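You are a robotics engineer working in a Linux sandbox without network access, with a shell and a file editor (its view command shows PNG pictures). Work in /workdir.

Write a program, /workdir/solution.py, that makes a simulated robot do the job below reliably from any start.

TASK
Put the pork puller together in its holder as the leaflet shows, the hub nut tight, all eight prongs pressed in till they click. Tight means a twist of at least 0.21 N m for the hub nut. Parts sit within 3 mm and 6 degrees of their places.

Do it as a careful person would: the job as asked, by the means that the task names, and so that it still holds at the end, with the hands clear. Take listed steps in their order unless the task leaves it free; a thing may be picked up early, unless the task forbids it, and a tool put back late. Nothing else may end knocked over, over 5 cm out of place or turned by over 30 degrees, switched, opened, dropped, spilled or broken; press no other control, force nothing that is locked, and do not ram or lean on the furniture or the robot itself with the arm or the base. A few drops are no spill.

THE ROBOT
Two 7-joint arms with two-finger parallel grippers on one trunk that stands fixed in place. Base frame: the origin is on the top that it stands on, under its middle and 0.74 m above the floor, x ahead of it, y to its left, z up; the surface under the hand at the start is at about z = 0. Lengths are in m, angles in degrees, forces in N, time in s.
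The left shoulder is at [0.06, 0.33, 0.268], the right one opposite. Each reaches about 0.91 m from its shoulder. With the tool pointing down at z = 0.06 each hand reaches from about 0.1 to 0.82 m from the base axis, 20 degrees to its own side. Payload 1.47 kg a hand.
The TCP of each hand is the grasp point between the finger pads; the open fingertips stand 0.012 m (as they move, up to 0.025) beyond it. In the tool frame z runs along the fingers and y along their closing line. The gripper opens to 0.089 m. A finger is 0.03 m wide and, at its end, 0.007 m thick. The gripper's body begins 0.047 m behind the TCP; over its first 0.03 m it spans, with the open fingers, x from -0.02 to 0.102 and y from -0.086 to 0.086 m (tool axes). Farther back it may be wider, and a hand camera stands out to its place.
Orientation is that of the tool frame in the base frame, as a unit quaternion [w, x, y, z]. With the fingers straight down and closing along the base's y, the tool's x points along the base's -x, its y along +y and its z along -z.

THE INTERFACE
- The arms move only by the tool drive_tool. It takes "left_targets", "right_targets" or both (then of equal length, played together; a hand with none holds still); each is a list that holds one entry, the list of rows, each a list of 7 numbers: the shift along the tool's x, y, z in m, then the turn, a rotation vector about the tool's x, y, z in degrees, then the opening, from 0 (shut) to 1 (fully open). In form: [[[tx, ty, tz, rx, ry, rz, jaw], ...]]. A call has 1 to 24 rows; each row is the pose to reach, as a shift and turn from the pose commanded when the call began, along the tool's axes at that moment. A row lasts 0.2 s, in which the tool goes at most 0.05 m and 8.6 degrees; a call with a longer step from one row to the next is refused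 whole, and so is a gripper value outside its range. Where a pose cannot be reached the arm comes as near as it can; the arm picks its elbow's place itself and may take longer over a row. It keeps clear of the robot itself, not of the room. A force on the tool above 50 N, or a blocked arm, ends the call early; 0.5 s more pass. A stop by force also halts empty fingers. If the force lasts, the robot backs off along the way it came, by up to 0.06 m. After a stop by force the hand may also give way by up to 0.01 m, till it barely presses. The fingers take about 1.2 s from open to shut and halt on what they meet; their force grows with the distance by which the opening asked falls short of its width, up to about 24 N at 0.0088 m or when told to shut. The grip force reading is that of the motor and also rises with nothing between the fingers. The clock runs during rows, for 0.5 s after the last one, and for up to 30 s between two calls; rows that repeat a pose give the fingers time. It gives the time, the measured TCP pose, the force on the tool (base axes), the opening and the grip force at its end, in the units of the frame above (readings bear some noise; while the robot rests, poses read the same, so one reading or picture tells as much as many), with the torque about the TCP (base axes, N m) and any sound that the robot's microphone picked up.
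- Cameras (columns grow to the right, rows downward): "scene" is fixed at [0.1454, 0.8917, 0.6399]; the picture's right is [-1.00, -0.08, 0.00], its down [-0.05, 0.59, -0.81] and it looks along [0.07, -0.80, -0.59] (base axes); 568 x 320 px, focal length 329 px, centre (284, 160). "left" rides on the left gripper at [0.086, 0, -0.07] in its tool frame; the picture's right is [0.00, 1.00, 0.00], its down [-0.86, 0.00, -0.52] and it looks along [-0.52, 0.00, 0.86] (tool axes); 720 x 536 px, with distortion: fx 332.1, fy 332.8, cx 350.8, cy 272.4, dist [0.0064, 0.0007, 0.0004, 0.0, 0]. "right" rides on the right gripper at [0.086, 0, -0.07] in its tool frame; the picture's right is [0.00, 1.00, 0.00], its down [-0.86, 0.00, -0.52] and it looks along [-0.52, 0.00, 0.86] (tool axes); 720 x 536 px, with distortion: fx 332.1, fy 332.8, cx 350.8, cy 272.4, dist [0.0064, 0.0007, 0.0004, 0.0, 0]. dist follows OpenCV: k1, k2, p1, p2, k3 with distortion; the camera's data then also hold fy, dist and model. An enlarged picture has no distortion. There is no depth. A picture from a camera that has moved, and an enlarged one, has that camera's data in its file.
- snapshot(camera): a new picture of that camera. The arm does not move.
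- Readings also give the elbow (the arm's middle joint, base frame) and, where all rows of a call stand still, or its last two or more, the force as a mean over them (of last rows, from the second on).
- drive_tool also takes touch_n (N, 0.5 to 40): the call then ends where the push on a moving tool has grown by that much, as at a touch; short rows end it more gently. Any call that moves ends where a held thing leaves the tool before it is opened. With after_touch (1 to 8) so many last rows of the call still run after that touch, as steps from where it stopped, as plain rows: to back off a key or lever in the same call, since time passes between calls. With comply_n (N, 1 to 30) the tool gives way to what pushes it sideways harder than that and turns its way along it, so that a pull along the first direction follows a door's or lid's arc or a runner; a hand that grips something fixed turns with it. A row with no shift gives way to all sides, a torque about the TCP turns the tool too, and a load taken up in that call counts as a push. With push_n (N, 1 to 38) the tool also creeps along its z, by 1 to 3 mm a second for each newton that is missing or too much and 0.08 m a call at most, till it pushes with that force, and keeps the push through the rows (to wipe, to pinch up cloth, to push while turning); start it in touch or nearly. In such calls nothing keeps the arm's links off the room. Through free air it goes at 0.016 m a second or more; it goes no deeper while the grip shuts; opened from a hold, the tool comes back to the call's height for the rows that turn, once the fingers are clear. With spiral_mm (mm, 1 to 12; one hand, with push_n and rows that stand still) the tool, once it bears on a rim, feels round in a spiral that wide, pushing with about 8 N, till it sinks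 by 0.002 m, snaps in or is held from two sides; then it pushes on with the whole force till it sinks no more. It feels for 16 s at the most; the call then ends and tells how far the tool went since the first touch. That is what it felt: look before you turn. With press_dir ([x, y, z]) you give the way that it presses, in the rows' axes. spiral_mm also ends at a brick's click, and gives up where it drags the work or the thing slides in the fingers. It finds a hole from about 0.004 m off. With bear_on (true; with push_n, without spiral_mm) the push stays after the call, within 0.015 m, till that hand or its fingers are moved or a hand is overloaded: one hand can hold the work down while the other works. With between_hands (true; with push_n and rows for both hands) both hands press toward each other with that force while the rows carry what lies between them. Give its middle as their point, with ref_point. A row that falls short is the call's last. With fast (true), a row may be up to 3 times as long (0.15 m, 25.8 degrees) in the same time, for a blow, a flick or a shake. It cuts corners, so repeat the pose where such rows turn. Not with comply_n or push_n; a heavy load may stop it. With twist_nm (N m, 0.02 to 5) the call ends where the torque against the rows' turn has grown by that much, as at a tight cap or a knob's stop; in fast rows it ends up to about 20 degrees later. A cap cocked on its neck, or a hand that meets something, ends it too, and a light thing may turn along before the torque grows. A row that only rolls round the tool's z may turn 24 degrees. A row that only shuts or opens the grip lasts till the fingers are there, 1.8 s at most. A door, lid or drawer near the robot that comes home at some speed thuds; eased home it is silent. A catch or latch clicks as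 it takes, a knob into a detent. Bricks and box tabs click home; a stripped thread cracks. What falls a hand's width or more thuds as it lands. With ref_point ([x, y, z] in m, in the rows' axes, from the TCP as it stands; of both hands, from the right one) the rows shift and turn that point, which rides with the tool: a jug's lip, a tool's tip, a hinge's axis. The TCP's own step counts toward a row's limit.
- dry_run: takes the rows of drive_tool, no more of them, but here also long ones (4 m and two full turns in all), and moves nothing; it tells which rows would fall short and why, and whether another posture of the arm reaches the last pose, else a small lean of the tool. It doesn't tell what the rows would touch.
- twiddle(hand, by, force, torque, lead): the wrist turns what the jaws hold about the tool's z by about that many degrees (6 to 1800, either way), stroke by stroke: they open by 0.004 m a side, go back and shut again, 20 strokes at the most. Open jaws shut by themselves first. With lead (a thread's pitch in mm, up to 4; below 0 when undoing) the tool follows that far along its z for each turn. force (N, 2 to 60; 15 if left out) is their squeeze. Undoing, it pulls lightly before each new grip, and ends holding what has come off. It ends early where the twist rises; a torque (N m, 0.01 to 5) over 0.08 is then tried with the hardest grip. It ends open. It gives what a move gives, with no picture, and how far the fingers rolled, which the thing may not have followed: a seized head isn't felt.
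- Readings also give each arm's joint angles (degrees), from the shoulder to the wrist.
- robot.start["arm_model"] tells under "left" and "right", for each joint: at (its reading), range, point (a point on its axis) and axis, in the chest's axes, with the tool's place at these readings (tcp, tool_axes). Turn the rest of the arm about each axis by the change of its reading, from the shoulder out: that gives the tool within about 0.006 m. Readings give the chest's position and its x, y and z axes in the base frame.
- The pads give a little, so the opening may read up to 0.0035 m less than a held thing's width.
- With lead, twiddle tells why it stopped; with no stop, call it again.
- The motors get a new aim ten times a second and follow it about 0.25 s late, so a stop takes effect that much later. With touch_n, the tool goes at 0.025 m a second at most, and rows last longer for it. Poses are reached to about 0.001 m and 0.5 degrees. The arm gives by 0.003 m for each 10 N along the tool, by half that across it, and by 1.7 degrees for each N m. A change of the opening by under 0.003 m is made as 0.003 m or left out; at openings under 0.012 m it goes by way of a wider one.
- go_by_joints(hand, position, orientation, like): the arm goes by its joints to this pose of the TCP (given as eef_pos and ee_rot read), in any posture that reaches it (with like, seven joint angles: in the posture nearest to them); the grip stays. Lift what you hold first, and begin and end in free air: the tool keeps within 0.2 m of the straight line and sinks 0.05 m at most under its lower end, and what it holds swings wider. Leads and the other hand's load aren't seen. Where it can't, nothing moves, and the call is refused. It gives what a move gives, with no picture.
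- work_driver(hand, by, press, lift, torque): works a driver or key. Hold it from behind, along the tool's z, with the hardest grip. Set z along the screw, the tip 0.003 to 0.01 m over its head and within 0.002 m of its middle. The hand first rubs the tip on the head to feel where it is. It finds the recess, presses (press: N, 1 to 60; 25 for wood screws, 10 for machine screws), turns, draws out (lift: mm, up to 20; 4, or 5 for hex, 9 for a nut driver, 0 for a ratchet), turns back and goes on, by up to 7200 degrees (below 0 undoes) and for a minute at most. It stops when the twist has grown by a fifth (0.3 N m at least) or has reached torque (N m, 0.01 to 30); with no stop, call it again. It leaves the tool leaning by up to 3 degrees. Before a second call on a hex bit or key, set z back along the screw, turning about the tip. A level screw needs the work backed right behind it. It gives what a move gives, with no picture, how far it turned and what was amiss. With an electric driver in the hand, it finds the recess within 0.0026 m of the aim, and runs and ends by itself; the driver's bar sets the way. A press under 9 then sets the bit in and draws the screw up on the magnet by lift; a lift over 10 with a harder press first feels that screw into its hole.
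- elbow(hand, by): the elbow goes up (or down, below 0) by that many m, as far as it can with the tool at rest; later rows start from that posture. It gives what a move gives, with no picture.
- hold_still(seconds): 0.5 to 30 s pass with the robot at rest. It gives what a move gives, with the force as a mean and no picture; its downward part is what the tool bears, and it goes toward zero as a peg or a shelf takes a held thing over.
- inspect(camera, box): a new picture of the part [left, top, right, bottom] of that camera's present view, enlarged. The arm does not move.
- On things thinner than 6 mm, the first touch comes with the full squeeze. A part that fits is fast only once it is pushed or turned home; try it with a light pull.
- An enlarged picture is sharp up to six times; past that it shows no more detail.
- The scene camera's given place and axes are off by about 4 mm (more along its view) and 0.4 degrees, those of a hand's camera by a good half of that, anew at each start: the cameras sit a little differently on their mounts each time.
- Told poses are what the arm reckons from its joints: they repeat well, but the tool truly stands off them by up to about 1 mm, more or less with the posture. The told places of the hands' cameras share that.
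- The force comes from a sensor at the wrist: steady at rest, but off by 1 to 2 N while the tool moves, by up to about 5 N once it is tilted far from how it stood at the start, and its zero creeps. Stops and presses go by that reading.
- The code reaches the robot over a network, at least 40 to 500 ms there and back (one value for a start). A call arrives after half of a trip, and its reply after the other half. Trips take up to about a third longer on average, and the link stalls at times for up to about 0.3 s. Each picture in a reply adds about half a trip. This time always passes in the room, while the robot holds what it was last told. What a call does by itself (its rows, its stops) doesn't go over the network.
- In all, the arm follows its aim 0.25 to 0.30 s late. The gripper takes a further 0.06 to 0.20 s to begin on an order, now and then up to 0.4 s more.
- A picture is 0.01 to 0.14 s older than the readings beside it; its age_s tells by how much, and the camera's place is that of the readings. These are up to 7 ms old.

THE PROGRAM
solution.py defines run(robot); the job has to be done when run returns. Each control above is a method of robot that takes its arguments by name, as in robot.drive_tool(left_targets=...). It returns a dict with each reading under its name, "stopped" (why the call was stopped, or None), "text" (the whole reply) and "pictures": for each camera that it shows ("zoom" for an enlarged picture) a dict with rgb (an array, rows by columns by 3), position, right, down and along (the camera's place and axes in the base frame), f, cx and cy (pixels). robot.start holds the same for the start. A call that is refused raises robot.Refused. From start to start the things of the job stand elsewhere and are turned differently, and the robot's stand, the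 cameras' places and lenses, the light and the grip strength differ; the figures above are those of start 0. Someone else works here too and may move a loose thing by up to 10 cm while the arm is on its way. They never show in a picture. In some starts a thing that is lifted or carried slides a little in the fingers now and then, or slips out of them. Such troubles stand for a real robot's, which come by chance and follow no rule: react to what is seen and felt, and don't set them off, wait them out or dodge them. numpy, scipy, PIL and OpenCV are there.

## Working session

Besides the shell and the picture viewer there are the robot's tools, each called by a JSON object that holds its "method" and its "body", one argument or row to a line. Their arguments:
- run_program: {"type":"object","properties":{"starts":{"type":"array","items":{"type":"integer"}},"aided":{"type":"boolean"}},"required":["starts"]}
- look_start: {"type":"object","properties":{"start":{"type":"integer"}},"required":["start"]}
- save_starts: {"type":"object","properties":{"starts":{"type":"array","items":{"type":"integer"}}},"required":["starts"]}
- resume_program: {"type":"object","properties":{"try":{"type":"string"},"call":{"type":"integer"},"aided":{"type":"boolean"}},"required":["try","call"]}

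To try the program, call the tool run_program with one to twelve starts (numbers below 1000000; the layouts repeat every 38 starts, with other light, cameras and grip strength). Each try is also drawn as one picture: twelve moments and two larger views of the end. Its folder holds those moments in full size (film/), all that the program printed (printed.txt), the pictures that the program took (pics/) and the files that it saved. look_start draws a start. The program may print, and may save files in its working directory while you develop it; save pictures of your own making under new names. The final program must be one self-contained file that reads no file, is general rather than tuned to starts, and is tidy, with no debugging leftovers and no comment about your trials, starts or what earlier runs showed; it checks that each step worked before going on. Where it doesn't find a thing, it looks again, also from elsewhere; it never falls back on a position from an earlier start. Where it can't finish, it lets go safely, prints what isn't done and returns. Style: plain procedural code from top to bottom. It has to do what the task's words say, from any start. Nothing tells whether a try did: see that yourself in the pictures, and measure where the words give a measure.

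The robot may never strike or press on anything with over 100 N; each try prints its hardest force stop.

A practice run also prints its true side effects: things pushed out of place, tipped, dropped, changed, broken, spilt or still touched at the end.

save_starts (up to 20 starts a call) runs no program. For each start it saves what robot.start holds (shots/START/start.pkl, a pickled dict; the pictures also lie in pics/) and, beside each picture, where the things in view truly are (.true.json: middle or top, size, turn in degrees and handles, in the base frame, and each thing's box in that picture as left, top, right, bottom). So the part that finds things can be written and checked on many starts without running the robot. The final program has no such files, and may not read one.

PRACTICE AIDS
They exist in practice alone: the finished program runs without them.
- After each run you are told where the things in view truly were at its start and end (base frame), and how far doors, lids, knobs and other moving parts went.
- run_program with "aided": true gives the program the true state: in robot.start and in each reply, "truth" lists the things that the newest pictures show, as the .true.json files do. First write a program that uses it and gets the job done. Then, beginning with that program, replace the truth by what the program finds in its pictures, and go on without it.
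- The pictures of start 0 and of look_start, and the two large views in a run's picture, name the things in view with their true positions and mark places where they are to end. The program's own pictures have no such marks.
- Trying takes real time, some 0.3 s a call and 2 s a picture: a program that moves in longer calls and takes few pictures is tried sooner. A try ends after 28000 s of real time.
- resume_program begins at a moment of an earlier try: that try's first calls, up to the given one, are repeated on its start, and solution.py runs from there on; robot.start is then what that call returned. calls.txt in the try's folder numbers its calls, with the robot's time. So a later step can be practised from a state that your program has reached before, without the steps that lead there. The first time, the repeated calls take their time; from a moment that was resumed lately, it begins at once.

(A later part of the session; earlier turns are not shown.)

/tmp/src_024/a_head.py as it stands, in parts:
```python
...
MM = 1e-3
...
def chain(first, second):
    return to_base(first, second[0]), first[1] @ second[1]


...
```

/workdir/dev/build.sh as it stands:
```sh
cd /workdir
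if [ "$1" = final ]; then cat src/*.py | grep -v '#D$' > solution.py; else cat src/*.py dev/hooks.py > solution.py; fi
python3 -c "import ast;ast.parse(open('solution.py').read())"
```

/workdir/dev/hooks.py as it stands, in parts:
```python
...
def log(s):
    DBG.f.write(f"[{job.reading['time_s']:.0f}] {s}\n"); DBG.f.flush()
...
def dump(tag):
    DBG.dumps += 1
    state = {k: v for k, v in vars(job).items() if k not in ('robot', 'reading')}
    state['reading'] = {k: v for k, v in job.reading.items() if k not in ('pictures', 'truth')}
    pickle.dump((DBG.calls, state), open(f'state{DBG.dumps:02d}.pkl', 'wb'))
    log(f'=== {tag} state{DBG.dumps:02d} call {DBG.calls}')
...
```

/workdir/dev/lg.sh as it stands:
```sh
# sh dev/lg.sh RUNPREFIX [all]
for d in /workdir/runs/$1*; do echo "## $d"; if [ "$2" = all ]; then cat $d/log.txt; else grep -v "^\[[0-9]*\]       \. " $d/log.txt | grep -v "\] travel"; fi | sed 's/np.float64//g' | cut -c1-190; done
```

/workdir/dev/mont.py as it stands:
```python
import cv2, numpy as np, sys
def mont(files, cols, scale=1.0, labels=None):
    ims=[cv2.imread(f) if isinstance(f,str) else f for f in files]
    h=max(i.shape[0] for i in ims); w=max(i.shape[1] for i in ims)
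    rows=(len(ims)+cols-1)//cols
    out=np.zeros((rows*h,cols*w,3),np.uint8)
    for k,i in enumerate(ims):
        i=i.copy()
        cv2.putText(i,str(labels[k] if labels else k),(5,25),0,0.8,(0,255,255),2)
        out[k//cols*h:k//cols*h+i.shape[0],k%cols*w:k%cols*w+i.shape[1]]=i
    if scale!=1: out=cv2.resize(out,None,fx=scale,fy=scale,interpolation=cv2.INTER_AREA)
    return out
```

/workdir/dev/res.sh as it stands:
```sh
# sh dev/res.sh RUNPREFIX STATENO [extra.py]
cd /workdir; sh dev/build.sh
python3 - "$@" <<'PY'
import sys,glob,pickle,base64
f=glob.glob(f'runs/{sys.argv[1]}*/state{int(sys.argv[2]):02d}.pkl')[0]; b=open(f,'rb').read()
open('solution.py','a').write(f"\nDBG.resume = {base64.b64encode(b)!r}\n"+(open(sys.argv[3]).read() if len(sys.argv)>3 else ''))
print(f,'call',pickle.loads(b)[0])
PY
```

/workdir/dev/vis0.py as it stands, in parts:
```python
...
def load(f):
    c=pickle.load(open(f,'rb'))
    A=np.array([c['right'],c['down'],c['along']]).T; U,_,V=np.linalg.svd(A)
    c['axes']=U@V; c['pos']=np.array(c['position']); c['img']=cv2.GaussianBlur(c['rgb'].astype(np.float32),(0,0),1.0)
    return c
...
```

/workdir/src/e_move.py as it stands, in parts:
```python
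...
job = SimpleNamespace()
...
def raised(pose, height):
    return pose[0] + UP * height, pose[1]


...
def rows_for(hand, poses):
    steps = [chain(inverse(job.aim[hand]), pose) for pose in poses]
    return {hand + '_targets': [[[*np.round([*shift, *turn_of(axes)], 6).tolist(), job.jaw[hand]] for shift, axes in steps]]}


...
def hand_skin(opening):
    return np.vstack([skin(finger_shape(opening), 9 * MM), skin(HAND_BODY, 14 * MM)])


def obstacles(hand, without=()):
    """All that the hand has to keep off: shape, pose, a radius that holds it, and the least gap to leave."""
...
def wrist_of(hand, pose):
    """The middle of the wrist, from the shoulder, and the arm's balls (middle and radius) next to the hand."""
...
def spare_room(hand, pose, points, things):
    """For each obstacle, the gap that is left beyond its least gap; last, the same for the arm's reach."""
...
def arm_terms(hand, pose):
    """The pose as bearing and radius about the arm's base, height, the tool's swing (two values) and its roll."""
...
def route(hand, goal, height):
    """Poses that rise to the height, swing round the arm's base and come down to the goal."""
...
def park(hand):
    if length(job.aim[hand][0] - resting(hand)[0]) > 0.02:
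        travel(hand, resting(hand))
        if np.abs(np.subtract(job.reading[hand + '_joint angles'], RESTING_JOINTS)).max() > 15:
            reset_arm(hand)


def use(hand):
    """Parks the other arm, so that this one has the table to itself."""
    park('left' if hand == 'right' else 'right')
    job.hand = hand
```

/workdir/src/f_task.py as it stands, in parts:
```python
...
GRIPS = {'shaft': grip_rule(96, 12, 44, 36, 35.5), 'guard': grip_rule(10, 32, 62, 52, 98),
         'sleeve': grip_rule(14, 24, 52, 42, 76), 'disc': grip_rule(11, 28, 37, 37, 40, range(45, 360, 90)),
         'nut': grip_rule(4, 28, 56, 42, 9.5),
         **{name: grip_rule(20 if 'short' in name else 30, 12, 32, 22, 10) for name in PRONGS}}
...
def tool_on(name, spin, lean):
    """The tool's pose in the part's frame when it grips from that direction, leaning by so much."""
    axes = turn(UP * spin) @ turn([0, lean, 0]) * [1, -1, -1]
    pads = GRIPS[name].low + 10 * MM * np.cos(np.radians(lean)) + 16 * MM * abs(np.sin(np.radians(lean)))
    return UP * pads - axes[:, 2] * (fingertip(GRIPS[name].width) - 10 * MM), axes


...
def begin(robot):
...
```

View /workdir/dev/m0.png

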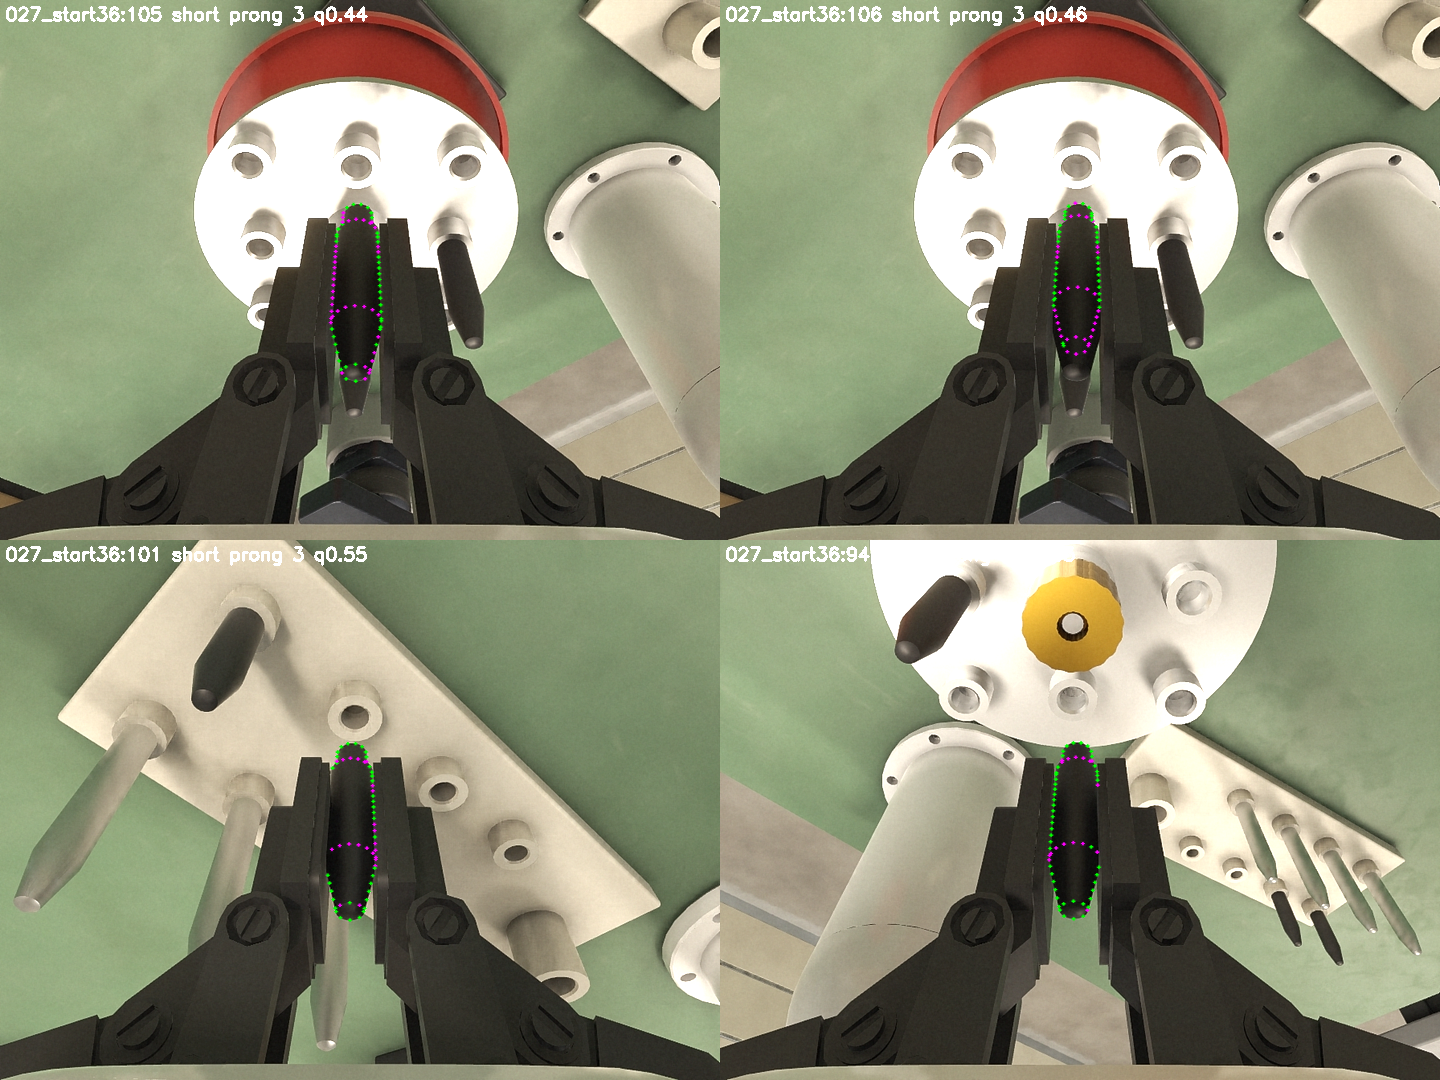

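```bash
cd /workdir; for d in runs/023* runs/024* runs/027*; do echo "## $d"; grep -h "slide\|depth\|push\|===\|SETBACK" $d/log.txt | python3 -c "
import sys,re
out=[]
for l in sys.stdin:
    l=l.split('] ',1)[1].strip()
    if l.startswith('==='): out.append('\n '+l[4:].split(' state')[0].replace(' prong ','')+':')
    elif l.startswith('slide'):
        v=[float(x) for x in re.findall(r'-?\d+\.?\d*',l)]; out.append('s(%.1f %.1f %.1f r%.1f q%.2f)'%(v[0],v[1],v[2],v[4],v[6]))
    elif l.startswith('depth'): out.append('d'+l.split()[1])
    elif l.startswith('push'): out.append('P'+l.split()[1]+('!' if 'snap' in l else ''))
    else: out.append('SETBACK')
print(' '.join(out))
" | grep -v "^ [a-z0-9]*: SETBACK $" | cut -c1-170; done | head -150
```

```text
## runs/023_start6

 short3: s(0.6 1.4 1.0 r-0.2 q0.56) d2.3 P6 d9.2 P15 P15! P1! 
 short4: s(-0.9 0.8 0.1 r-1.0 q0.48) d8.5 d8.5 P15! P1! 
 long1: s(0.1 0.9 1.1 r0.1 q0.57) d9.6 d9.6 P15! P1! 
 long2: s(-0.2 1.5 0.9 r-0.2 q0.58) d9.4 d9.4 P15! P1! 
 long3: s(0.2 0.8 1.0 r0.3 q0.55) d8.9 d8.9 P15 P15! P1! 
 long4: s(-0.8 0.8 0.4 r-0.3 q0.55) d8.5 d8.5 P15 P15! P1!
## runs/024_start0

 shaft: s(-0.2 0.4 0.1 r0.3 q0.65) d35.5 
 guard: s(-0.8 -0.7 -0.2 r0.1 q0.89) d74.4 
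 sleeve: s(-1.5 -0.7 -0.1 r-0.0 q0.83) d76.0 
 disc: s(-1.6 -0.9 0.4 r-0.0 q0.72) d40.1 
 nut: s(-0.7 -0.1 0.1 r-0.4 q0.78) d8.6 
 short1: s(-0.9 0.8 -0.2 r-0.3 q0.49) d1.3 P6 d9.8 P15! P1! 
 short2: s(-0.3 -0.8 0.1 r-0.2 q0.55) d10.4 P15 P15 P1 P18 P18 P26 P26 P34 P34 P1 SETBACK 
 short2: P18 P18 P26 P26 P34 P34 P1 SETBACK 
 short2: P18 P18 P26 P26 P34 P34 P1 SETBACK 
 short2: P18 P18 P26 P26 P34 P34 P1 SETBACK
## runs/024_start1

 shaft: s(-0.4 0.7 1.0 r0.4 q0.63) d36.2 
 guard: s(0.2 -0.3 0.4 r0.1 q0.90) d73.7 
 sleeve: s(1.6 0.0 -0.1 r0.2 q0.73) d76.1 
 disc: s(1.1 0.1 0.4 r0.0 q0.76) d40.0 
 nut: s(0.9 -0.5 0.7 r-0.1 q0.80) d9.4 
 short1: s(0.1 1.1 0.4 r0.1 q0.59) d9.6 P15! P1! 
 short2: s(1.2 0.8 1.2 r0.1 q0.49) d11.1 P15 P15 P1 P18 P18 P26 P26 P34 P34 P1 SETBACK 
 short2: P18 P18 P26 P26 P34 P34 P1 SETBACK 
 short2: P18 P18 P26 P26 P34 P34 P1 SETBACK 
 short2: P18 P18 P26 P26 P34 P34 P1 SETBACK
## runs/024_start10

 shaft: s(-0.0 0.0 -0.0 r0.4 q0.56) d35.7 
 guard: s(0.1 -0.5 0.1 r-0.0 q0.84) d74.2 
 sleeve: s(-0.3 0.2 -0.1 r-0.2 q0.79) d75.4 
 disc: s(-1.1 0.2 0.2 r-0.1 q0.75) d39.6 
 nut: s(-0.3 0.4 -0.1 r-0.4 q0.83) d8.1 
 short1: s(-0.7 -0.2 -0.1 r-0.0 q0.56) d9.6 P15! P1! 
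 short2: s(-0.5 0.7 -0.1 r-0.2 q0.55) d9.2 P15! P1! 
 short3: s(0.2 0.2 -0.5 r0.3 q0.67) d1.6 P6 d9.1 P15! P1! 
 short4: s(-0.0 -0.1 0.5 r0.1 q0.60) d10.0 P15! P1! 
 long1: s(-0.0 0.7 -0.6 r0.1 q0.53) d9.6 P15! P1! 
 long2: s(-0.7 0.0 -0.0 r0.2 q0.65) d9.3 P15! P1! 
 long3: s(-0.4 0.8 -0.5 r0.3 q0.56) d7.7 P15 P15! P1! 
 long4: s(-0.1 0.2 0.2 r0.3 q0.63) d2.5 P6 d11.2 P15! P1!
## runs/024_start17

 shaft: s(-0.5 -0.5 0.9 r0.2 q0.55) d36.1 
 guard: s(-0.2 -0.5 0.2 r0.2 q0.87) d73.4 
 sleeve: s(-0.1 -0.5 0.1 r0.1 q0.75) d76.3 
 disc: s(-0.8 -0.1 -0.1 r0.1 q0.77) d40.1 
 nut: s(-2.3 -0.4 0.5 r-0.1 q0.82) d8.9 
 short1: s(0.3 -0.9 0.6 r-0.3 q0.46) d2.3 P6 d9.6 P15 P15! P1! 
 short2: s(-1.5 -0.2 0.2 r-0.6 q0.54) d1.8 P6 d9.4 P15! P1! 
 short3: s(-0.8 0.9 -0.4 r-0.3 q0.53) d8.8 P15! P1! 
 short4: s(0.5 1.2 0.6 r-0.2 q0.58) d9.7 P15! P1! 
 long1: s(-0.6 -0.2 0.2 r0.1 q0.61) d10.4 P15! P1! 
 long2: s(-0.5 -0.4 0.0 r0.3 q0.56) d9.4 P15 P15! P1! 
 long3: s(0.2 -0.2 -0.3 r-0.1 q0.44) d7.9 P15 P15! P1! 
 long4: s(-1.0 -0.2 0.1 r0.3 q0.62) d9.0 P15! P1!
## runs/024_start21

 shaft: s(-0.3 -0.8 -0.3 r0.4 q0.65) d35.2 
 guard: s(0.3 -1.5 -0.8 r0.1 q0.90) d74.1 
 sleeve: s(0.3 -0.7 -0.1 r0.1 q0.78) d76.2 
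 disc: s(0.0 -0.7 -0.0 r0.2 q0.76) d39.4 
 nut: s(0.7 -0.4 -0.4 r0.2 q0.80) d8.3 
 short1: s(0.3 -0.7 0.5 r-0.1 q0.51) d9.9 P15! P1! 
 short2: s(-0.8 -1.2 0.1 r-0.2 q0.54) d9.9 P15 P15 P1 P18 P18 P26 P26 P34 P34 P1 SETBACK 
 short2: P18 P18 P26 P26 P34 P34 P1 SETBACK 
 short2: P18 P18 P26 P26 P34 P34 P1 SETBACK 
 short2: P18 P18 P26 P26 P34 P34 P1 SETBACK
## runs/024_start29

 shaft: s(-0.5 0.5 0.3 r0.4 q0.60) d35.8 
 guard: s(1.1 -0.0 -0.1 r0.1 q0.91) d73.3 
 sleeve: SETBACK
## runs/024_start36

 shaft: SETBACK
## runs/024_start7

 shaft: s(-0.4 0.4 0.4 r0.5 q0.66) d35.6 
 guard: s(0.1 -1.5 -0.1 r-0.1 q0.88) d73.9 
 sleeve: s(-1.0 -1.3 0.2 r-0.1 q0.78) d76.9 
 disc: s(-0.1 -1.3 0.2 r-0.1 q0.74) d40.8 
 nut: s(-0.8 -1.5 0.4 r-0.2 q0.76) d9.2 
 short1: s(-1.0 -0.5 0.1 r0.0 q0.53) d2.9 P6 d9.4 P15! P1! 
 short2: s(0.2 -0.6 -0.2 r-0.2 q0.61) d0.7 P6 d12.3 P15 P15 P1 P18 P18 P26 P26 P34 P34 P1 SETBACK 
 short2: P18 P18 P26 P26 P34 P34 P1 SETBACK 
 short2: P18 P18 P26 P26 P34 P34 P1 SETBACK 
 short2: P18 P18 P26 P26 P34 P34 P1 SETBACK
## runs/027_start0

 shaft: s(0.0 0.5 0.1 r0.3 q0.65) s(-0.2 -0.1 -0.7 r0.6 q0.63) d35.0 
 guard: s(-0.2 -1.1 -0.4 r0.0 q0.88) s(-0.0 0.3 0.1 r0.1 q0.88) d74.2 
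 sleeve: s(-0.2 -0.8 -0.0 r-0.3 q0.72) s(-1.2 0.2 -0.2 r0.0 q0.69) d75.9 
 disc: s(0.5 -0.8 -0.7 r-0.2 q0.73) s(-1.8 -0.2 0.9 r0.2 q0.72) d39.8 
 nut: s(0.2 -1.1 -0.4 r-0.2 q0.78) s(-0.6 -0.0 0.6 r-0.2 q0.77) d8.7 
 short1: s(-0.4 1.0 -0.0 r-0.4 q0.55) s(0.5 -0.4 0.2 r0.1 q0.51) d1.9 P6 d10.3 P15! P1! 
 short2: s(-0.6 -0.4 0.3 r-0.2 q0.55) s(-0.0 -0.4 0.1 r0.1 q0.58) d2.5 P6 d9.8 P15! P1! 
 short3: s(0.4 -0.8 -0.0 r0.1 q0.47) s(-0.1 0.9 -0.3 r0.1 q0.53) d8.8 P15! P1! 
 short4: s(-0.3 -0.7 -0.1 r-0.3 q0.58) s(-0.1 0.2 0.5 r0.0 q0.62) d2.7 P6 d10.6 P15 P15! P1! 
 long1: s(-0.8 0.5 0.2 r0.3 q0.56) s(-0.0 0.1 0.2 r0.6 q0.57) d10.0 P15! P1! 
 long2: s(0.0 0.5 -0.1 r0.1 q0.57) s(-0.5 -0.2 0.8 r-0.4 q0.52) d10.5 P15 P15! P1! 
 long3: s(-0.6 0.6 0.3 r0.6 q0.56) s(-0.3 -0.2 0.7 r0.0 q0.56) d2.7 P6 d11.7 P15 P15 P1 P18! P1! 
 long4: s(-0.2 0.1 0.4 r0.2 q0.59) s(-0.5 -0.5 0.5 r0.2 q0.62) d10.0 P15 P15! P1!
## runs/027_start21

 shaft: s(-0.2 -1.0 0.3 r0.3 q0.61) s(-0.3 0.3 -0.1 r0.2 q0.62) d35.7 
 guard: s(0.5 0.4 -0.3 r0.1 q0.89) s(-0.1 -1.4 -0.1 r0.1 q0.91) d74.5 
 sleeve: s(0.2 0.5 -0.5 r-0.0 q0.77) s(0.3 -1.5 0.6 r0.1 q0.77) d76.7 
 disc: s(-0.1 0.6 -0.1 r0.1 q0.71) s(-0.5 -1.6 -0.1 r-0.1 q0.75) d39.7 
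 nut: s(-0.0 0.1 -0.5 r-0.0 q0.86) s(0.4 -0.9 -0.1 r0.1 q0.79) d8.4 
 short1: s(-0.1 -1.4 -0.2 r-0.2 q0.56) s(0.1 -0.0 -0.2 r0.1 q0.55) d1.9 P6 d10.3 P15! P1! 
 short2: s(0.2 0.4 0.0 r-0.1 q0.60) s(-0.4 0.1 -0.1 r-0.1 q0.53) d9.2 P15! P1! 
 short3: s(-0.5 -0.7 0.2 r-0.2 q0.57) s(-0.2 -0.6 -0.2 r0.2 q0.61) d1.8 P6 d9.3 P15! P1! 
 short4: s(-0.9 -0.9 -1.0 r-0.1 q0.65) s(1.5 1.7 1.6 r0.7 q0.49) d1.4 P6 d10.2 P15! P1! 
 long1: s(0.2 -1.4 -0.0 r-0.3 q0.63) s(0.9 0.5 -0.1 r0.8 q0.56) d9.4 P15! P1! 
 long2: s(-0.2 -0.8 0.2 r0.4 q0.64) s(0.5 -0.2 0.2 r0.0 q0.57) d9.9 P15 P15! P1! 
 long3: s(1.1 -1.0 -0.8 r-0.5 q0.57) s(0.2 -0.1 0.1 r0.1 q0.59) d7.6 P15! P1! 
 long4: s(-0.1 -1.2 -0.4 r-0.2 q0.61) s(0.1 -0.0 -0.0 r0.1 q0.55) d8.5 P15 P15! P1!
## runs/027_start29

 shaft: s(-0.3 0.6 0.8 r0.3 q0.64) s(-0.0 0.5 -0.2 r0.2 q0.63) d36.1 
 guard: s(-0.1 0.8 -0.4 r0.2 q0.88) s(0.3 -0.1 0.4 r0.0 q0.91) d73.4 
 sleeve: SETBACK
## runs/027_start36

 shaft: s(0.1 -0.1 0.7 r0.2 q0.65) s(-0.7 0.9 -0.6 r-0.3 q0.61) d35.3 
 guard: s(0.0 0.5 -0.4 r-0.1 q0.88) s(0.6 -0.2 0.4 r-0.0 q0.88) d73.9 
 sleeve: s(0.3 0.6 0.2 r-0.2 q0.81) s(-0.1 -0.2 -0.0 r0.1 q0.76) d76.3 
 disc: s(-0.3 0.1 0.1 r-0.1 q0.78) s(0.3 0.9 -0.3 r-0.1 q0.72) d39.7 
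 nut: s(-1.0 0.6 -0.3 r-0.1 q0.81) s(1.0 -0.1 0.5 r-0.1 q0.73) d8.9 
 short1: s(0.1 -0.7 0.1 r-0.6 q0.59) s(-0.1 0.4 -0.1 r0.1 q0.57) d1.6 P6 d9.3 P15! P1! 
 short2: s(-0.2 -0.6 0.3 r-0.3 q0.57) s(-0.2 1.1 0.0 r-0.1 q0.63) d9.3 P15! P1! 
 short3: s(0.2 -1.3 -0.2 r-0.1 q0.55) s(-5.0 1.3 10.2 r-2.6 q0.46) d10.6 P15 P15 P1 SETBACK 
 short3: SETBACK
```

```bash
cd /workdir; cat dev/plans.py; cat dev/lib.py; sh dev/lg.sh 024_start29 all | grep -A14 "=== sleeve" | head -40
```

```text
import sys
exec(open('/workdir/dev/lib.py').read())
for f in ('e_move','f_task'): exec(open(f'/workdir/src/{f}.py').read())
LOG=[]
def log(s): LOG.append(s)
def setup(start):
    T=truth(start)
    job.wall=0.72; job.poses={}; job.racked=list(RACK_PLACES); job.mishaps=[]
    for k,n in NAMES.items():
        if n not in T: print(start,'missing',n); continue
        c=T[n]['centre']; job.poses[k]=standing(c[0],c[1],0,T[n]['yaw'])
    l=job.poses.get('leaflet',standing(0.6,0,0,-90)); job.poses['leaflet']=(l[0]-l[1][:,1]*0.087,l[1]@LEAFLET_LEAN)
    if 'rack' in job.poses: set_rack(job.poses['rack'])
    return T
if __name__=='__main__':
    H=json.load(open('/workdir/dev/holders.json'))
    for s in map(int,sys.argv[1:]) if sys.argv[1:] else range(38):
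        setup(s); job.poses['holder']=standing(*H[str(s)]); job.tip=job.poses['holder'][0]+UP*0.172; out=f'{s} H{H[str(s)]} '; t=time.process_time()
        for name in STEPS:
            if name not in job.poses: out+='| ? '; job.poses[name]=seat_of(name); continue
            try:
                hand,lean,a,b=choose_grip(name); cost=float(LOG[-1].split('float64(')[1].split(')')[0])
                out+=f'|{name[0]}{name[-1]} {hand[0].upper()}{cost:.0f}'+(f' l{lean}' if lean else '')
            except Setback as e: out+=f'| {name} NONE {job.poses[name][0][:2]}'; a=b=0
            job.poses[name]=chain(seat_of(name),standing(0,0,0,b-a))
            if name in job.racked: job.racked.remove(name)
        print(out,f'{time.process_time()-t:.0f}s',flush=True)
import sys,glob,pickle,json,time; sys.path.insert(0,'/workdir/dev')
from mont import mont
for f in ('a_head','b_shapes','c_fit','d_find'): exec(open(f'/workdir/src/{f}.py').read())
np.set_printoptions(precision=2,suppress=True,linewidth=170)
K={'left':np.r_[np.array([-1.6752,-0.6678,-1.3551])/1e3,[-0.2842,-0.146,0.0722]],'right':np.r_[np.array([-0.1986,-2.7372,0.0194])/1e3,[-0.1459,-0.141,-0.0315]]}
def L(run,i):
    c=pickle.load(open(glob.glob(f'/workdir/runs/{run}*/v{i:03d}.pkl')[0],'rb'))
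    A=np.array([c['right'],c['down'],c['along']]).T; U,_,V=np.linalg.svd(A); k=K[c['hand']]
    v=SimpleNamespace(rgb=c['rgb'],pose=chain((np.array(c['position']),U@V),(k[:3],turn(k[3:]))),focal=np.array([c['f']]*2),centre=np.array([c['cx'],c['cy']])-0.5,bulge=0,screens=[],tcp=(c['tcp'],c['R']))
    return prepare(v)
def overlay(v,bodies,gain=1):
    im=np.clip(v.rgb[...,::-1].astype(float)*gain,0,255).astype(np.uint8).copy()
    for shape,pose in bodies:
        P,n=visible_edges(v,shape,pose,[b for b in bodies if b[0] is not shape])
        if not len(P): continue
        px=project(v,P); o,c=edge_offsets(v,px,n,2)
        for (a,b),oo,cc in zip(px,o,c): cv2.circle(im,(int(a*16),int(b*16)),16,(0,255,0) if cc>0.4 and abs(oo)<1.2 else (255,0,255),-1,cv2.LINE_AA,4)
    return im
def fitdims(views,make,g0,gs,poses,ps,reaches=(14,10,7,5,4,3,2,2)):
    "make(g)->shape; poses per group of views"
    g0=np.array(g0,float); ng=len(g0); units=np.array([MM]*3+[1]*3)
    spread=np.r_[gs,np.tile(np.array(ps)*units,len(poses))]; x=np.zeros(len(spread))
    def place(x,i): return shifted(poses[i],x[ng+6*i:ng+6*i+6],(poses[i][0],np.eye(3)))
    for reach in reaches:
        H=np.eye(len(x)); b=-x/np.maximum(spread,1e-12); rows=[];offs=[];cl=[]
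        for i,grp in enumerate(views):
            for v in grp:
                P,n=visible_edges(v,make(g0+x[:ng]),place(x,i)); px=project(v,P); o,c=edge_offsets(v,px,n,reach)
                J=[]
                from scipy.spatial import cKDTree
                for k in range(len(x)):
                    y=x.copy(); y[k]+=spread[k]*1e-3
                    if k<ng:
                        eye=to_local(place(x,i),v.pose[0]); sp=min(4*MM,max(MM,7*length(place(x,i)[0]-v.pose[0])/v.focal[0]))
                        E=to_base(place(y,i),shape_edges(make(g0+y[:ng]),eye,sp)[:,:3]); d,j=cKDTree(E).query(P); Q=np.where((d<2e-5)[:,None],E[j],P)
                    else: Q=to_base(place(y,i),to_local(place(x,i),P))
                    J.append(((project(v,Q)-px)*n).sum(1)*1e3)
                rows.append(np.array(J).T);offs.append(o);cl.append(c)
        J=np.vstack(rows);o=np.hstack(offs);c=np.hstack(cl);st=np.zeros(len(x))
        for _ in range(8):
            w=0.2*c/(1+((o-J@st)/(0.3*reach))**2); st=np.linalg.solve((J.T*w)@J+H,(J.T*w)@o+b)
        x=x+st*spread
    print('dims',g0+x[:ng],'q',np.mean(c*(abs(o-J@st)<1.2)))
    out=[place(x,i) for i in range(len(poses))]
    for p in out: print('  pose',p[0]*1e3,round(yaw_of(p),2),round(tilt_of(p),2))
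    return g0+x[:ng],out
def snap(png):
    c=json.load(open(png[:-4]+'.json')); rgb=cv2.imread(png)[...,::-1].copy()
    A=np.array([c['right'],c['down'],c['along']]).T; U,_,V=np.linalg.svd(A)
    pose=(np.array(c['position']),U@V)
    v=SimpleNamespace(rgb=rgb,pose=pose,focal=np.array([c['f'],c.get('fy',c['f'])]),centre=np.array([c['cx'],c['cy']])-0.5,bulge=c.get('dist',[0])[0],screens=[],name=png)
    v.hand='left' if 'left' in png else 'right'
    v.tcp=chain(pose,inverse((np.array([0.0853,0,-0.0699]),np.array([[0,1,0],[-0.856,0,-0.517],[-0.517,0,0.856]]).T)))
    return prepare(v)
def truth(start):
    T={}
    for cam in ('scene','left','right'):
        for t in json.load(open(f'/workdir/shots/{start%38}/pics/000_{cam}.true.json'))['things']: T.setdefault(t['name'],t)
    return T
def survey(d):
    V=[snap(f) for f in sorted(glob.glob(d+'/pics/0*.png')) if '000_' not in f][:4]
    for v in V: v.screens=[(finger_shape(0.0888),v.tcp)]; v.masks=colour_masks(v)
    return V
NAMES=dict(guard='splash guard',sleeve='spacer sleeve',disc='prong disc',nut='hub nut',rack='drying rack',leaflet='leaflet')
def showmap(l):
    im=np.zeros(l['green'].shape+(3,))
    for k,c in dict(green=(0,120,0),red=(0,0,255),yellow=(0,255,255),grey=(200,200,200)).items(): im+=l[k][...,None]*c
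    return np.clip(im,0,255).astype(np.uint8)[::-1,::-1]
[192] === sleeve state03 call 92
[192] plan sleeve ((21.498267607574558), 'left', 30, 0, 315)
[192] travel left to [0.16 0.28 0.08] top 0.259 slack 1.0
[198]       . l n16 (163.9 275.3 91.3 y0.0 t149.7) err [ 5.22 -3.32 11.82] [-0.    0.27  0.  ] F[-0.2 -0.1 -0.7] o52.5 J[  7 -33   7 170  11  73   6] 
[199] travel left to [0.16 0.28 0.08] top 0.079 slack 2.0
[200]       . l n1 (163.9 275.3 90.2 y0.0 t149.7) err [ 5.22 -3.32 10.72] [-0.    0.27  0.  ] F[ 0.4  0.1 -0.6] o52.5 J[  7 -33   7 170  11  72   6] 
[202] SETBACK the left hand did not get where it was sent
[203]       . l n2 (163.2 275.4 150.1 y0.0 t150.0) err [-0.7  0.1 -0.1] [-0.   -0.25  0.  ] F[ 0.2  0.6 -0.8] o52.5 J[  6 -43   7 165  10  88   7] 
[203] === sleeve state04 call 97
[203] plan sleeve ((41.49826760757456), 'left', 30, 0, 315)
[203] travel left to [0.16 0.28 0.08] top 0.115 slack 2.0
[205]       . l n2 (159.8 277.7 105.1 y0.0 t149.6) err [ 1.12 -0.92 25.62] [ 0.11  0.38 -0.03] F[ 0.   0.  -0.5] o52.5 J[  6 -38   8 170  11  77   6] 
[206] travel left to [0.16 0.28 0.08] top 0.079 slack 2.0
[208]       . l n1 (159.9 277.7 105.1 y0.0 t149.7) err [ 1.22 -0.92 25.62] [-0.    0.27  0.  ] F[ 0.2  0.1 -0.5] o52.5 J[  6 -38   8 170  11  77   6] 
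[209] SETBACK the left hand did not get where it was sent
[210]       . l n2 (159.9 277.8 164.5 y0.0 t150.0) err [ 0.   0.1 -0.6] [ 0.   -0.25  0.  ] F[ 0.3  0.3 -0.6] o52.5 J[  6 -46   6 164   9  91   7] 
[210] === sleeve state05 call 102
[210] plan sleeve ((61.498267607574554), 'left', 30, 0, 315)
[210] travel left to [0.16 0.28 0.08] top 0.136 slack 2.0
[213]       . l n3 (159.2 278.4 105.1 y0.0 t149.7) err [ 0.52 -0.22 25.62] [ 0.11  0.27 -0.03] F[ 0.2 -0.3 -0.4] o52.5 J[  6 -38   8 170  11  77   6] 
[214] travel left to [0.16 0.28 0.08] top 0.079 slack 2.0
[215]       . l n1 (159.3 278.3 105.2 y0.0 t149.7) err [ 0.62 -0.32 25.72] [-0.    0.27  0.  ] F[ 0.3 -0.1 -0.5] o52.5 J[  6 -38   8 170  11  77   6] 
[216] SETBACK the left hand did not get where it was sent
[218]       . l n2 (158.6 278.4 165.5 y0.0 t150.1) err [-0.7  0.1  0.3] [-0.   -0.36  0.  ] F[-0.5  0.7 -0.6] o52.5 J[  6 -46   6 164   9  92   7] 
[218] === sleeve state06 call 107
[218] plan sleeve ((81.49826760757455), 'left', 30, 0, 315)
[218] travel left to [0.16 0.28 0.08] top 0.137 slack 2.0
[220]       . l n3 (158.5 278.9 105.8 y0.0 t150.0) err [-0.18  0.28 26.32] [-0.    0.02  0.  ] F[ 0.  -0.1 -0.6] o52.5 J[  6 -39   8 170  11  78   6] 
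[222] travel left to [0.16 0.28 0.08] top 0.079 slack 2.0
[223]       . l n1 (158.6 278.8 105.9 y0.0 t150.1) err [-0.08  0.18 26.42] [-0.   -0.09  0.  ] F[ 0.3 -0.2 -0.7] o52.5 J[  6 -39   8 170  11  78   6] 
[224] SETBACK the left hand did not get where it was sent
[226]       . l n2 (158.3 278.4 165.7 y0.0 t150.3) err [-0.3 -0.4 -0.2] [ 0.   -0.25 -0.  ] F[ 0.5  0.  -0.1] o52.5 J[  6 -47   6 164   9  92   7] 
[226] end real 181s cpu 22s
```

```bash
cd /workdir; cat > dev/x_reach.py <<'EOF'

def _run(robot):
    begin(robot)
    name='sleeve'; here=job.poses[name]; texts={}
    for hand in ('left','right'):
        use(hand); park(hand)
        things=obstacles(hand,[name]); pts=hand_skin(GRIPS[name].approach)
        for lean in (0,15,30,-12,-30,-45,-60):
            row=''
            for spin in range(0,360,15):
                goal=chain(here,tool_on(name,spin,lean))
                room=spare_room(hand,goal,pts,things)
                path = route(hand, raised(goal, -3 * MM), max(goal[0][2] + 0.06, 0.25))
                t=job.robot.dry_run(**rows_for(hand, path[::-(len(path) // 24 + 1)][::-1]))['text']
                ok='fall short' not in t
                texts[hand,lean,spin]=t
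                row+=('+' if ok else '-')+(' ' if room.min()>=0 else 'ABCDEFGHIJKLMNOPQRSTUVW'[room.argmin()] if room.argmin()<len(room)-1 else 'r')+' '
            log(f'{hand[0]} {lean:4d} {row}')
    pickle.dump(texts,open('texts.pkl','wb'))
EOF
sh dev/res.sh 027_start29 3 dev/x_reach.py
```

```text
runs/027_start29/state03.pkl call 106
```

{"method": "resume_program", "body": {
  "try": "027_start29",
  "call": 106
}}

```text
start 29: the program ran to its end; ended at 377 s after 339 calls; force stops 0; side effects: none; picture: runs/028_start29/film.png
truly, at the start (base frame, m): drive shaft middle [0.405, -0.044, 0.092], turned -103.0 degrees; splash guard middle [0.465, 0.459, 0.011], turned 18.0 degrees; spacer sleeve middle [0.155, 0.271, 0.018], turned 90.0 degrees; hub nut middle [0.438, 0.249, 0.009], turned -86.0 degrees; long prong middle [0.42, -0.114, 0.054], turned -103.0 degrees; long prong middle [0.409, -0.16, 0.054], turned -103.0 degrees; long prong middle [0.398, -0.207, 0.054], turned -103.0 degrees; long prong middle [0.388, -0.254, 0.054], turned -103.0 degrees; short prong middle [0.361, -0.1, 0.043], turned -103.0 degrees; short prong middle [0.351, -0.147, 0.043], turned -103.0 degrees; short prong middle [0.34, -0.194, 0.043], turned -103.0 degrees; short prong middle [0.329, -0.241, 0.043], turned -103.0 degrees; drying rack middle [0.382, -0.144, 0.022], turned -103.0 degrees; leaflet middle [0.616, 0.086, 0.133], turned -95.0 degrees
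truly, at the end (base frame, m): drive shaft middle [0.27, 0.15, 0.094], turned -90.0 degrees; splash guard middle [0.269, 0.15, 0.085], turned -42.0 degrees; spacer sleeve middle [0.155, 0.271, 0.018], turned 90.0 degrees; prong disc middle [0.148, 0.575, 0.012], turned 165.0 degrees; hub nut middle [0.438, 0.249, 0.009], turned -86.0 degrees; long prong middle [0.419, -0.114, 0.054], turned -103.0 degrees; long prong middle [0.409, -0.16, 0.054], turned -103.0 degrees; long prong middle [0.398, -0.207, 0.054], turned -103.0 degrees; long prong middle [0.388, -0.254, 0.054], turned -103.0 degrees; short prong middle [0.361, -0.1, 0.043], turned -103.0 degrees; short prong middle [0.35, -0.147, 0.043], turned -103.0 degrees; short prong middle [0.34, -0.194, 0.043], turned -103.0 degrees; short prong middle [0.329, -0.241, 0.043], turned -103.0 degrees
```

```bash
cd /workdir; sh dev/lg.sh 028; python3 - <<'EOF'
import pickle,re,collections
T=pickle.load(open('/workdir/runs/028_start29/texts.pkl','rb'))
for k in [('left',0,0),('left',30,0),('left',30,330),('left',-45,180),('left',-45,150),('left',-45,120),('right',0,270),('right',0,0),('right',30,270),('right',-45,90)]:
    print(k,T[k][:520].replace('\n',' | '))
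import glob
c,st=pickle.load(open('/workdir/runs/027_start29/state03.pkl','rb'))
print(list(st['poses']))
EOF
```

```text
## /workdir/runs/028_start29
[209] l    0 -r -r -r -r -r -r -r -r -r -r -r -r -r -r -r -r -r -r -r -r -r -r -r -r 
[209] l   15 -r -r -r -r -r -r -r -r -r -r -r -r -r -r -r -r -r -r -r -r +r +r +r +r 
[209] l   30 -  -  -r -r -r -r -r -r -r -r -r -r -r -r -r -r -r -r -r -T +T +T +T +T 
[209] l  -12 -r -r -r -r -r -r -r -r -r -r -r -r -r -r -r -r -r -r -r -r -r -r -r -r 
[209] l  -30 -r -r -r -r -r -r -r -A -A -A -r -r -A -A -r -r -r -r -r -r -r -r -r -r 
[209] l  -45 -r -r -r -r -A -  -T -T +S +S +r -r -T -  -  -  -A -r -r -r -r -r -r -r 
[209] l  -60 -r -r -A -A -B -B -T -T +S +S +r +T -T -  -  -  -A -A -A -r -r -r -r -r 
[209] r    0 -C -C -C -C -C -C -C -C -C -C -C -C -C -C -C -C -C -C -C -C -C -C -C -C 
[209] r   15 -C -C -C -C -C -C -C -C -C -C -C -C -C -C -C -C -C -C -C -C -C -C -C -C 
[209] r   30 -C -C -C -C -C -C -C -C -C -C -C -C -C -C -C -C -C -C -C -C -C -C -C -C 
[209] r  -12 -C -C -C -C -C -C -C -C -C -C -C -C -C -C -C -C -C -C -C -C -C -C -C -C 
[209] r  -30 -C -C -C -C -C -C -C -C -C -C -C -C -C -C -C -C -C -C -C -C -C -C -C -C 
[209] r  -45 -C -B -C -C -C -C -C -C -S -S -C -C -C -r -r -r -r -r -r -r -r -C -C -C 
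[209] r  -60 -C -B -B -B -B -B -B -T -S -S -T -T -C -r -r -r -r -r -r -r -r -r -C -C 
[209] end real 499s cpu 3s
('left', 0, 0) left hand would fall short: row 22, 23 (row 22: joint 2, 4 at its end (1 is at the shoulder); short by 0.037 m and 0.0 degrees; no clear posture reaches the last pose from here)
('left', 30, 0) left hand would fall short: row 23 (row 23: the arm would meet the robot's body; short by 0.015 m and 0.0 degrees; no clear posture reaches the last pose from here; it does with the tool turned by [26.0, 0.0, -15.0] degrees about the base axes)
('left', 30, 330) every row is in reach
('left', -45, 180) left hand would fall short: row 18, 19 (row 18: the arm would meet the robot's body; short by 0.034 m and 0.0 degrees; no clear posture reaches the last pose from here; it does with the tool turned by [15.0, 21.0, -15.0] degrees about the base axes)
('left', -45, 150) every row is in reach
('left', -45, 120) every row is in reach
('right', 0, 270) right hand would fall short: row 19, 20, 21, 22, 23 (row 19: the arm would meet the other arm; short by 0.039 m and 1.0 degrees; no clear posture reaches the last pose from here)
('right', 0, 0) right hand would fall short: row 19, 20, 21, 22 (row 19: the arm would meet the other arm; short by 0.074 m and 2.0 degrees; no clear posture reaches the last pose from here)
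('right', 30, 270) right hand would fall short: row 19, 20, 21, 22, 23 (row 19: the arm would meet the other arm; short by 0.019 m and 1.0 degrees; no clear posture reaches the last pose from here)
('right', -45, 90) right hand would fall short: row 17, 18, 19, 20, 21 (row 17: the arm would meet the other arm; short by 0.012 m and 1.0 degrees; no clear posture reaches the last pose from here)
['leaflet', 'holder', 'rack', 'short prong 1', 'short prong 2', 'short prong 3', 'short prong 4', 'long prong 1', 'long prong 2', 'long prong 3', 'long prong 4', 'disc', 'sleeve', 'nut', 'shaft', 'guard']
```

```bash
cd /workdir; cat > dev/x_reach.py <<'EOF'

def _run(robot):
    begin(robot)
    name='sleeve'; here=job.poses[name]; texts={}
    hand='left'; use(hand); park(hand)
    things=obstacles(hand,[name]); pts=hand_skin(GRIPS[name].approach)
    for low in (14,21):
        GRIPS[name].low=low*MM
        for lean in (10,20,30,40,48,-35,-45,-55):
            row=''
            for spin in range(0,360,8):
                goal=chain(here,tool_on(name,spin,lean))
                room=np.min([spare_room(hand,raised(goal,h),pts,things) for h in (0,0.03,0.05)],axis=0)
                span=wrist_of(hand,goal)[0]
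                if room[:-1].min()<0 or abs(arm_terms(hand,goal)[5])>165 or span<0.09: continue
                path = route(hand, raised(goal, 0.04), 0.25)
                path = path[::-(len(path) // 22 + 1)][::-1]+[raised(goal,-0.002)]
                t=job.robot.dry_run(**rows_for(hand, path))['text']
                ok='fall short' not in t
                row+=f"{spin}{'+' if ok else '-'}({room[:-1].min()*1e3:.0f},{span*1e3:.0f}{'' if ok else ','+t.split('short by ')[1][2:5]}) "
            log(f'{low} {lean:4d} {row}')
EOF
sh dev/res.sh 027_start29 3 dev/x_reach.py
```

```text
runs/027_start29/state03.pkl call 106
```

{"method": "resume_program", "body": {
  "try": "027_start29",
  "call": 106
}}

```text
start 29: the program ran to its end; ended at 241 s after 57 calls; force stops 0; side effects: none; picture: runs/029_start29/film.png
truly, at the start (base frame, m): drive shaft middle [0.405, -0.044, 0.092], turned -103.0 degrees; splash guard middle [0.465, 0.459, 0.011], turned 18.0 degrees; spacer sleeve middle [0.155, 0.271, 0.018], turned 90.0 degrees; hub nut middle [0.438, 0.249, 0.009], turned -86.0 degrees; long prong middle [0.42, -0.114, 0.054], turned -103.0 degrees; long prong middle [0.409, -0.16, 0.054], turned -103.0 degrees; long prong middle [0.398, -0.207, 0.054], turned -103.0 degrees; long prong middle [0.388, -0.254, 0.054], turned -103.0 degrees; short prong middle [0.361, -0.1, 0.043], turned -103.0 degrees; short prong middle [0.351, -0.147, 0.043], turned -103.0 degrees; short prong middle [0.34, -0.194, 0.043], turned -103.0 degrees; short prong middle [0.329, -0.241, 0.043], turned -103.0 degrees; drying rack middle [0.382, -0.144, 0.022], turned -103.0 degrees; leaflet middle [0.616, 0.086, 0.133], turned -95.0 degrees
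truly, at the end (base frame, m): drive shaft middle [0.27, 0.15, 0.094], turned -90.0 degrees; splash guard middle [0.269, 0.15, 0.085], turned -42.0 degrees; spacer sleeve middle [0.155, 0.271, 0.018], turned 90.0 degrees; prong disc middle [0.148, 0.575, 0.012], turned 165.0 degrees; hub nut middle [0.438, 0.249, 0.009], turned -86.0 degrees; long prong middle [0.419, -0.114, 0.054], turned -103.0 degrees; long prong middle [0.409, -0.16, 0.054], turned -103.0 degrees; long prong middle [0.398, -0.207, 0.054], turned -103.0 degrees; long prong middle [0.388, -0.254, 0.054], turned -103.0 degrees; short prong middle [0.361, -0.1, 0.043], turned -103.0 degrees; short prong middle [0.35, -0.147, 0.043], turned -103.0 degrees; short prong middle [0.34, -0.194, 0.043], turned -103.0 degrees; short prong middle [0.329, -0.241, 0.043], turned -103.0 degrees
```

```bash
cd /workdir; cat runs/029*/log.txt
```

```text
[201] travel left to [0.36 0.63 0.37] top 0.370 slack 2.0
[206]       . l n18 (356.0 627.3 369.4 y45.0 t179.7) err [-0.95  0.31 -0.6 ] [-0.26  0.02  0.03] F[ 0.8  0.3 -0.3] o52.5 J[ -6 -13 -33 105  -7  86   6] 
[209] 14   10 
[209] 14   20 0-(14,120,011) 8-(6,116,017) 352-(5,123,004) 
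[209] 14   30 0-(5,164,011) 8-(10,159,017) 16-(13,152,019) 24-(7,145,021) 272-(2,140,021) 352-(5,167,004) 
[209] 14   40 8-(6,200,015) 16-(10,193,017) 24-(10,185,018) 32-(10,176,019) 40-(5,166,022) 
[209] 14   48 
[209] 14  -35 
[209] 14  -45 80-(1,184,018) 224-(3,179,056) 
[209] 14  -55 80-(1,222,018) 192-(11,257,04 ) 200-(9,249,053) 208-(7,239,065) 216-(6,229,066) 224-(5,217,02 ) 232-(0,205,025) 
[209] 21   10 
[209] 21   20 0-(14,122,011) 8-(6,118,016) 352-(5,125,004) 
[209] 21   30 0-(12,165,011) 8-(15,160,013) 16-(13,154,015) 24-(7,146,016) 272-(2,141,015) 352-(5,169,004) 
[209] 21   40 8-(6,201,011) 16-(14,194,012) 24-(12,186,013) 32-(11,176,015) 40-(5,166,018) 
[209] 21   48 8-(2,233,008) 16-(2,225,011) 24-(2,217,013) 32-(2,207,015) 40-(2,196,018) 48-(1,185,018) 256-(2,189,015) 
[209] 21  -35 
[209] 21  -45 80-(1,184,014) 224-(3,179,053) 
[209] 21  -55 72-(3,209,016) 80-(1,221,014) 192-(11,256,05 ) 200-(9,248,053) 208-(7,239,065) 216-(6,228,009) 224-(6,217,022) 232-(0,204,019) 
[209] end real 77s cpu 5s
```

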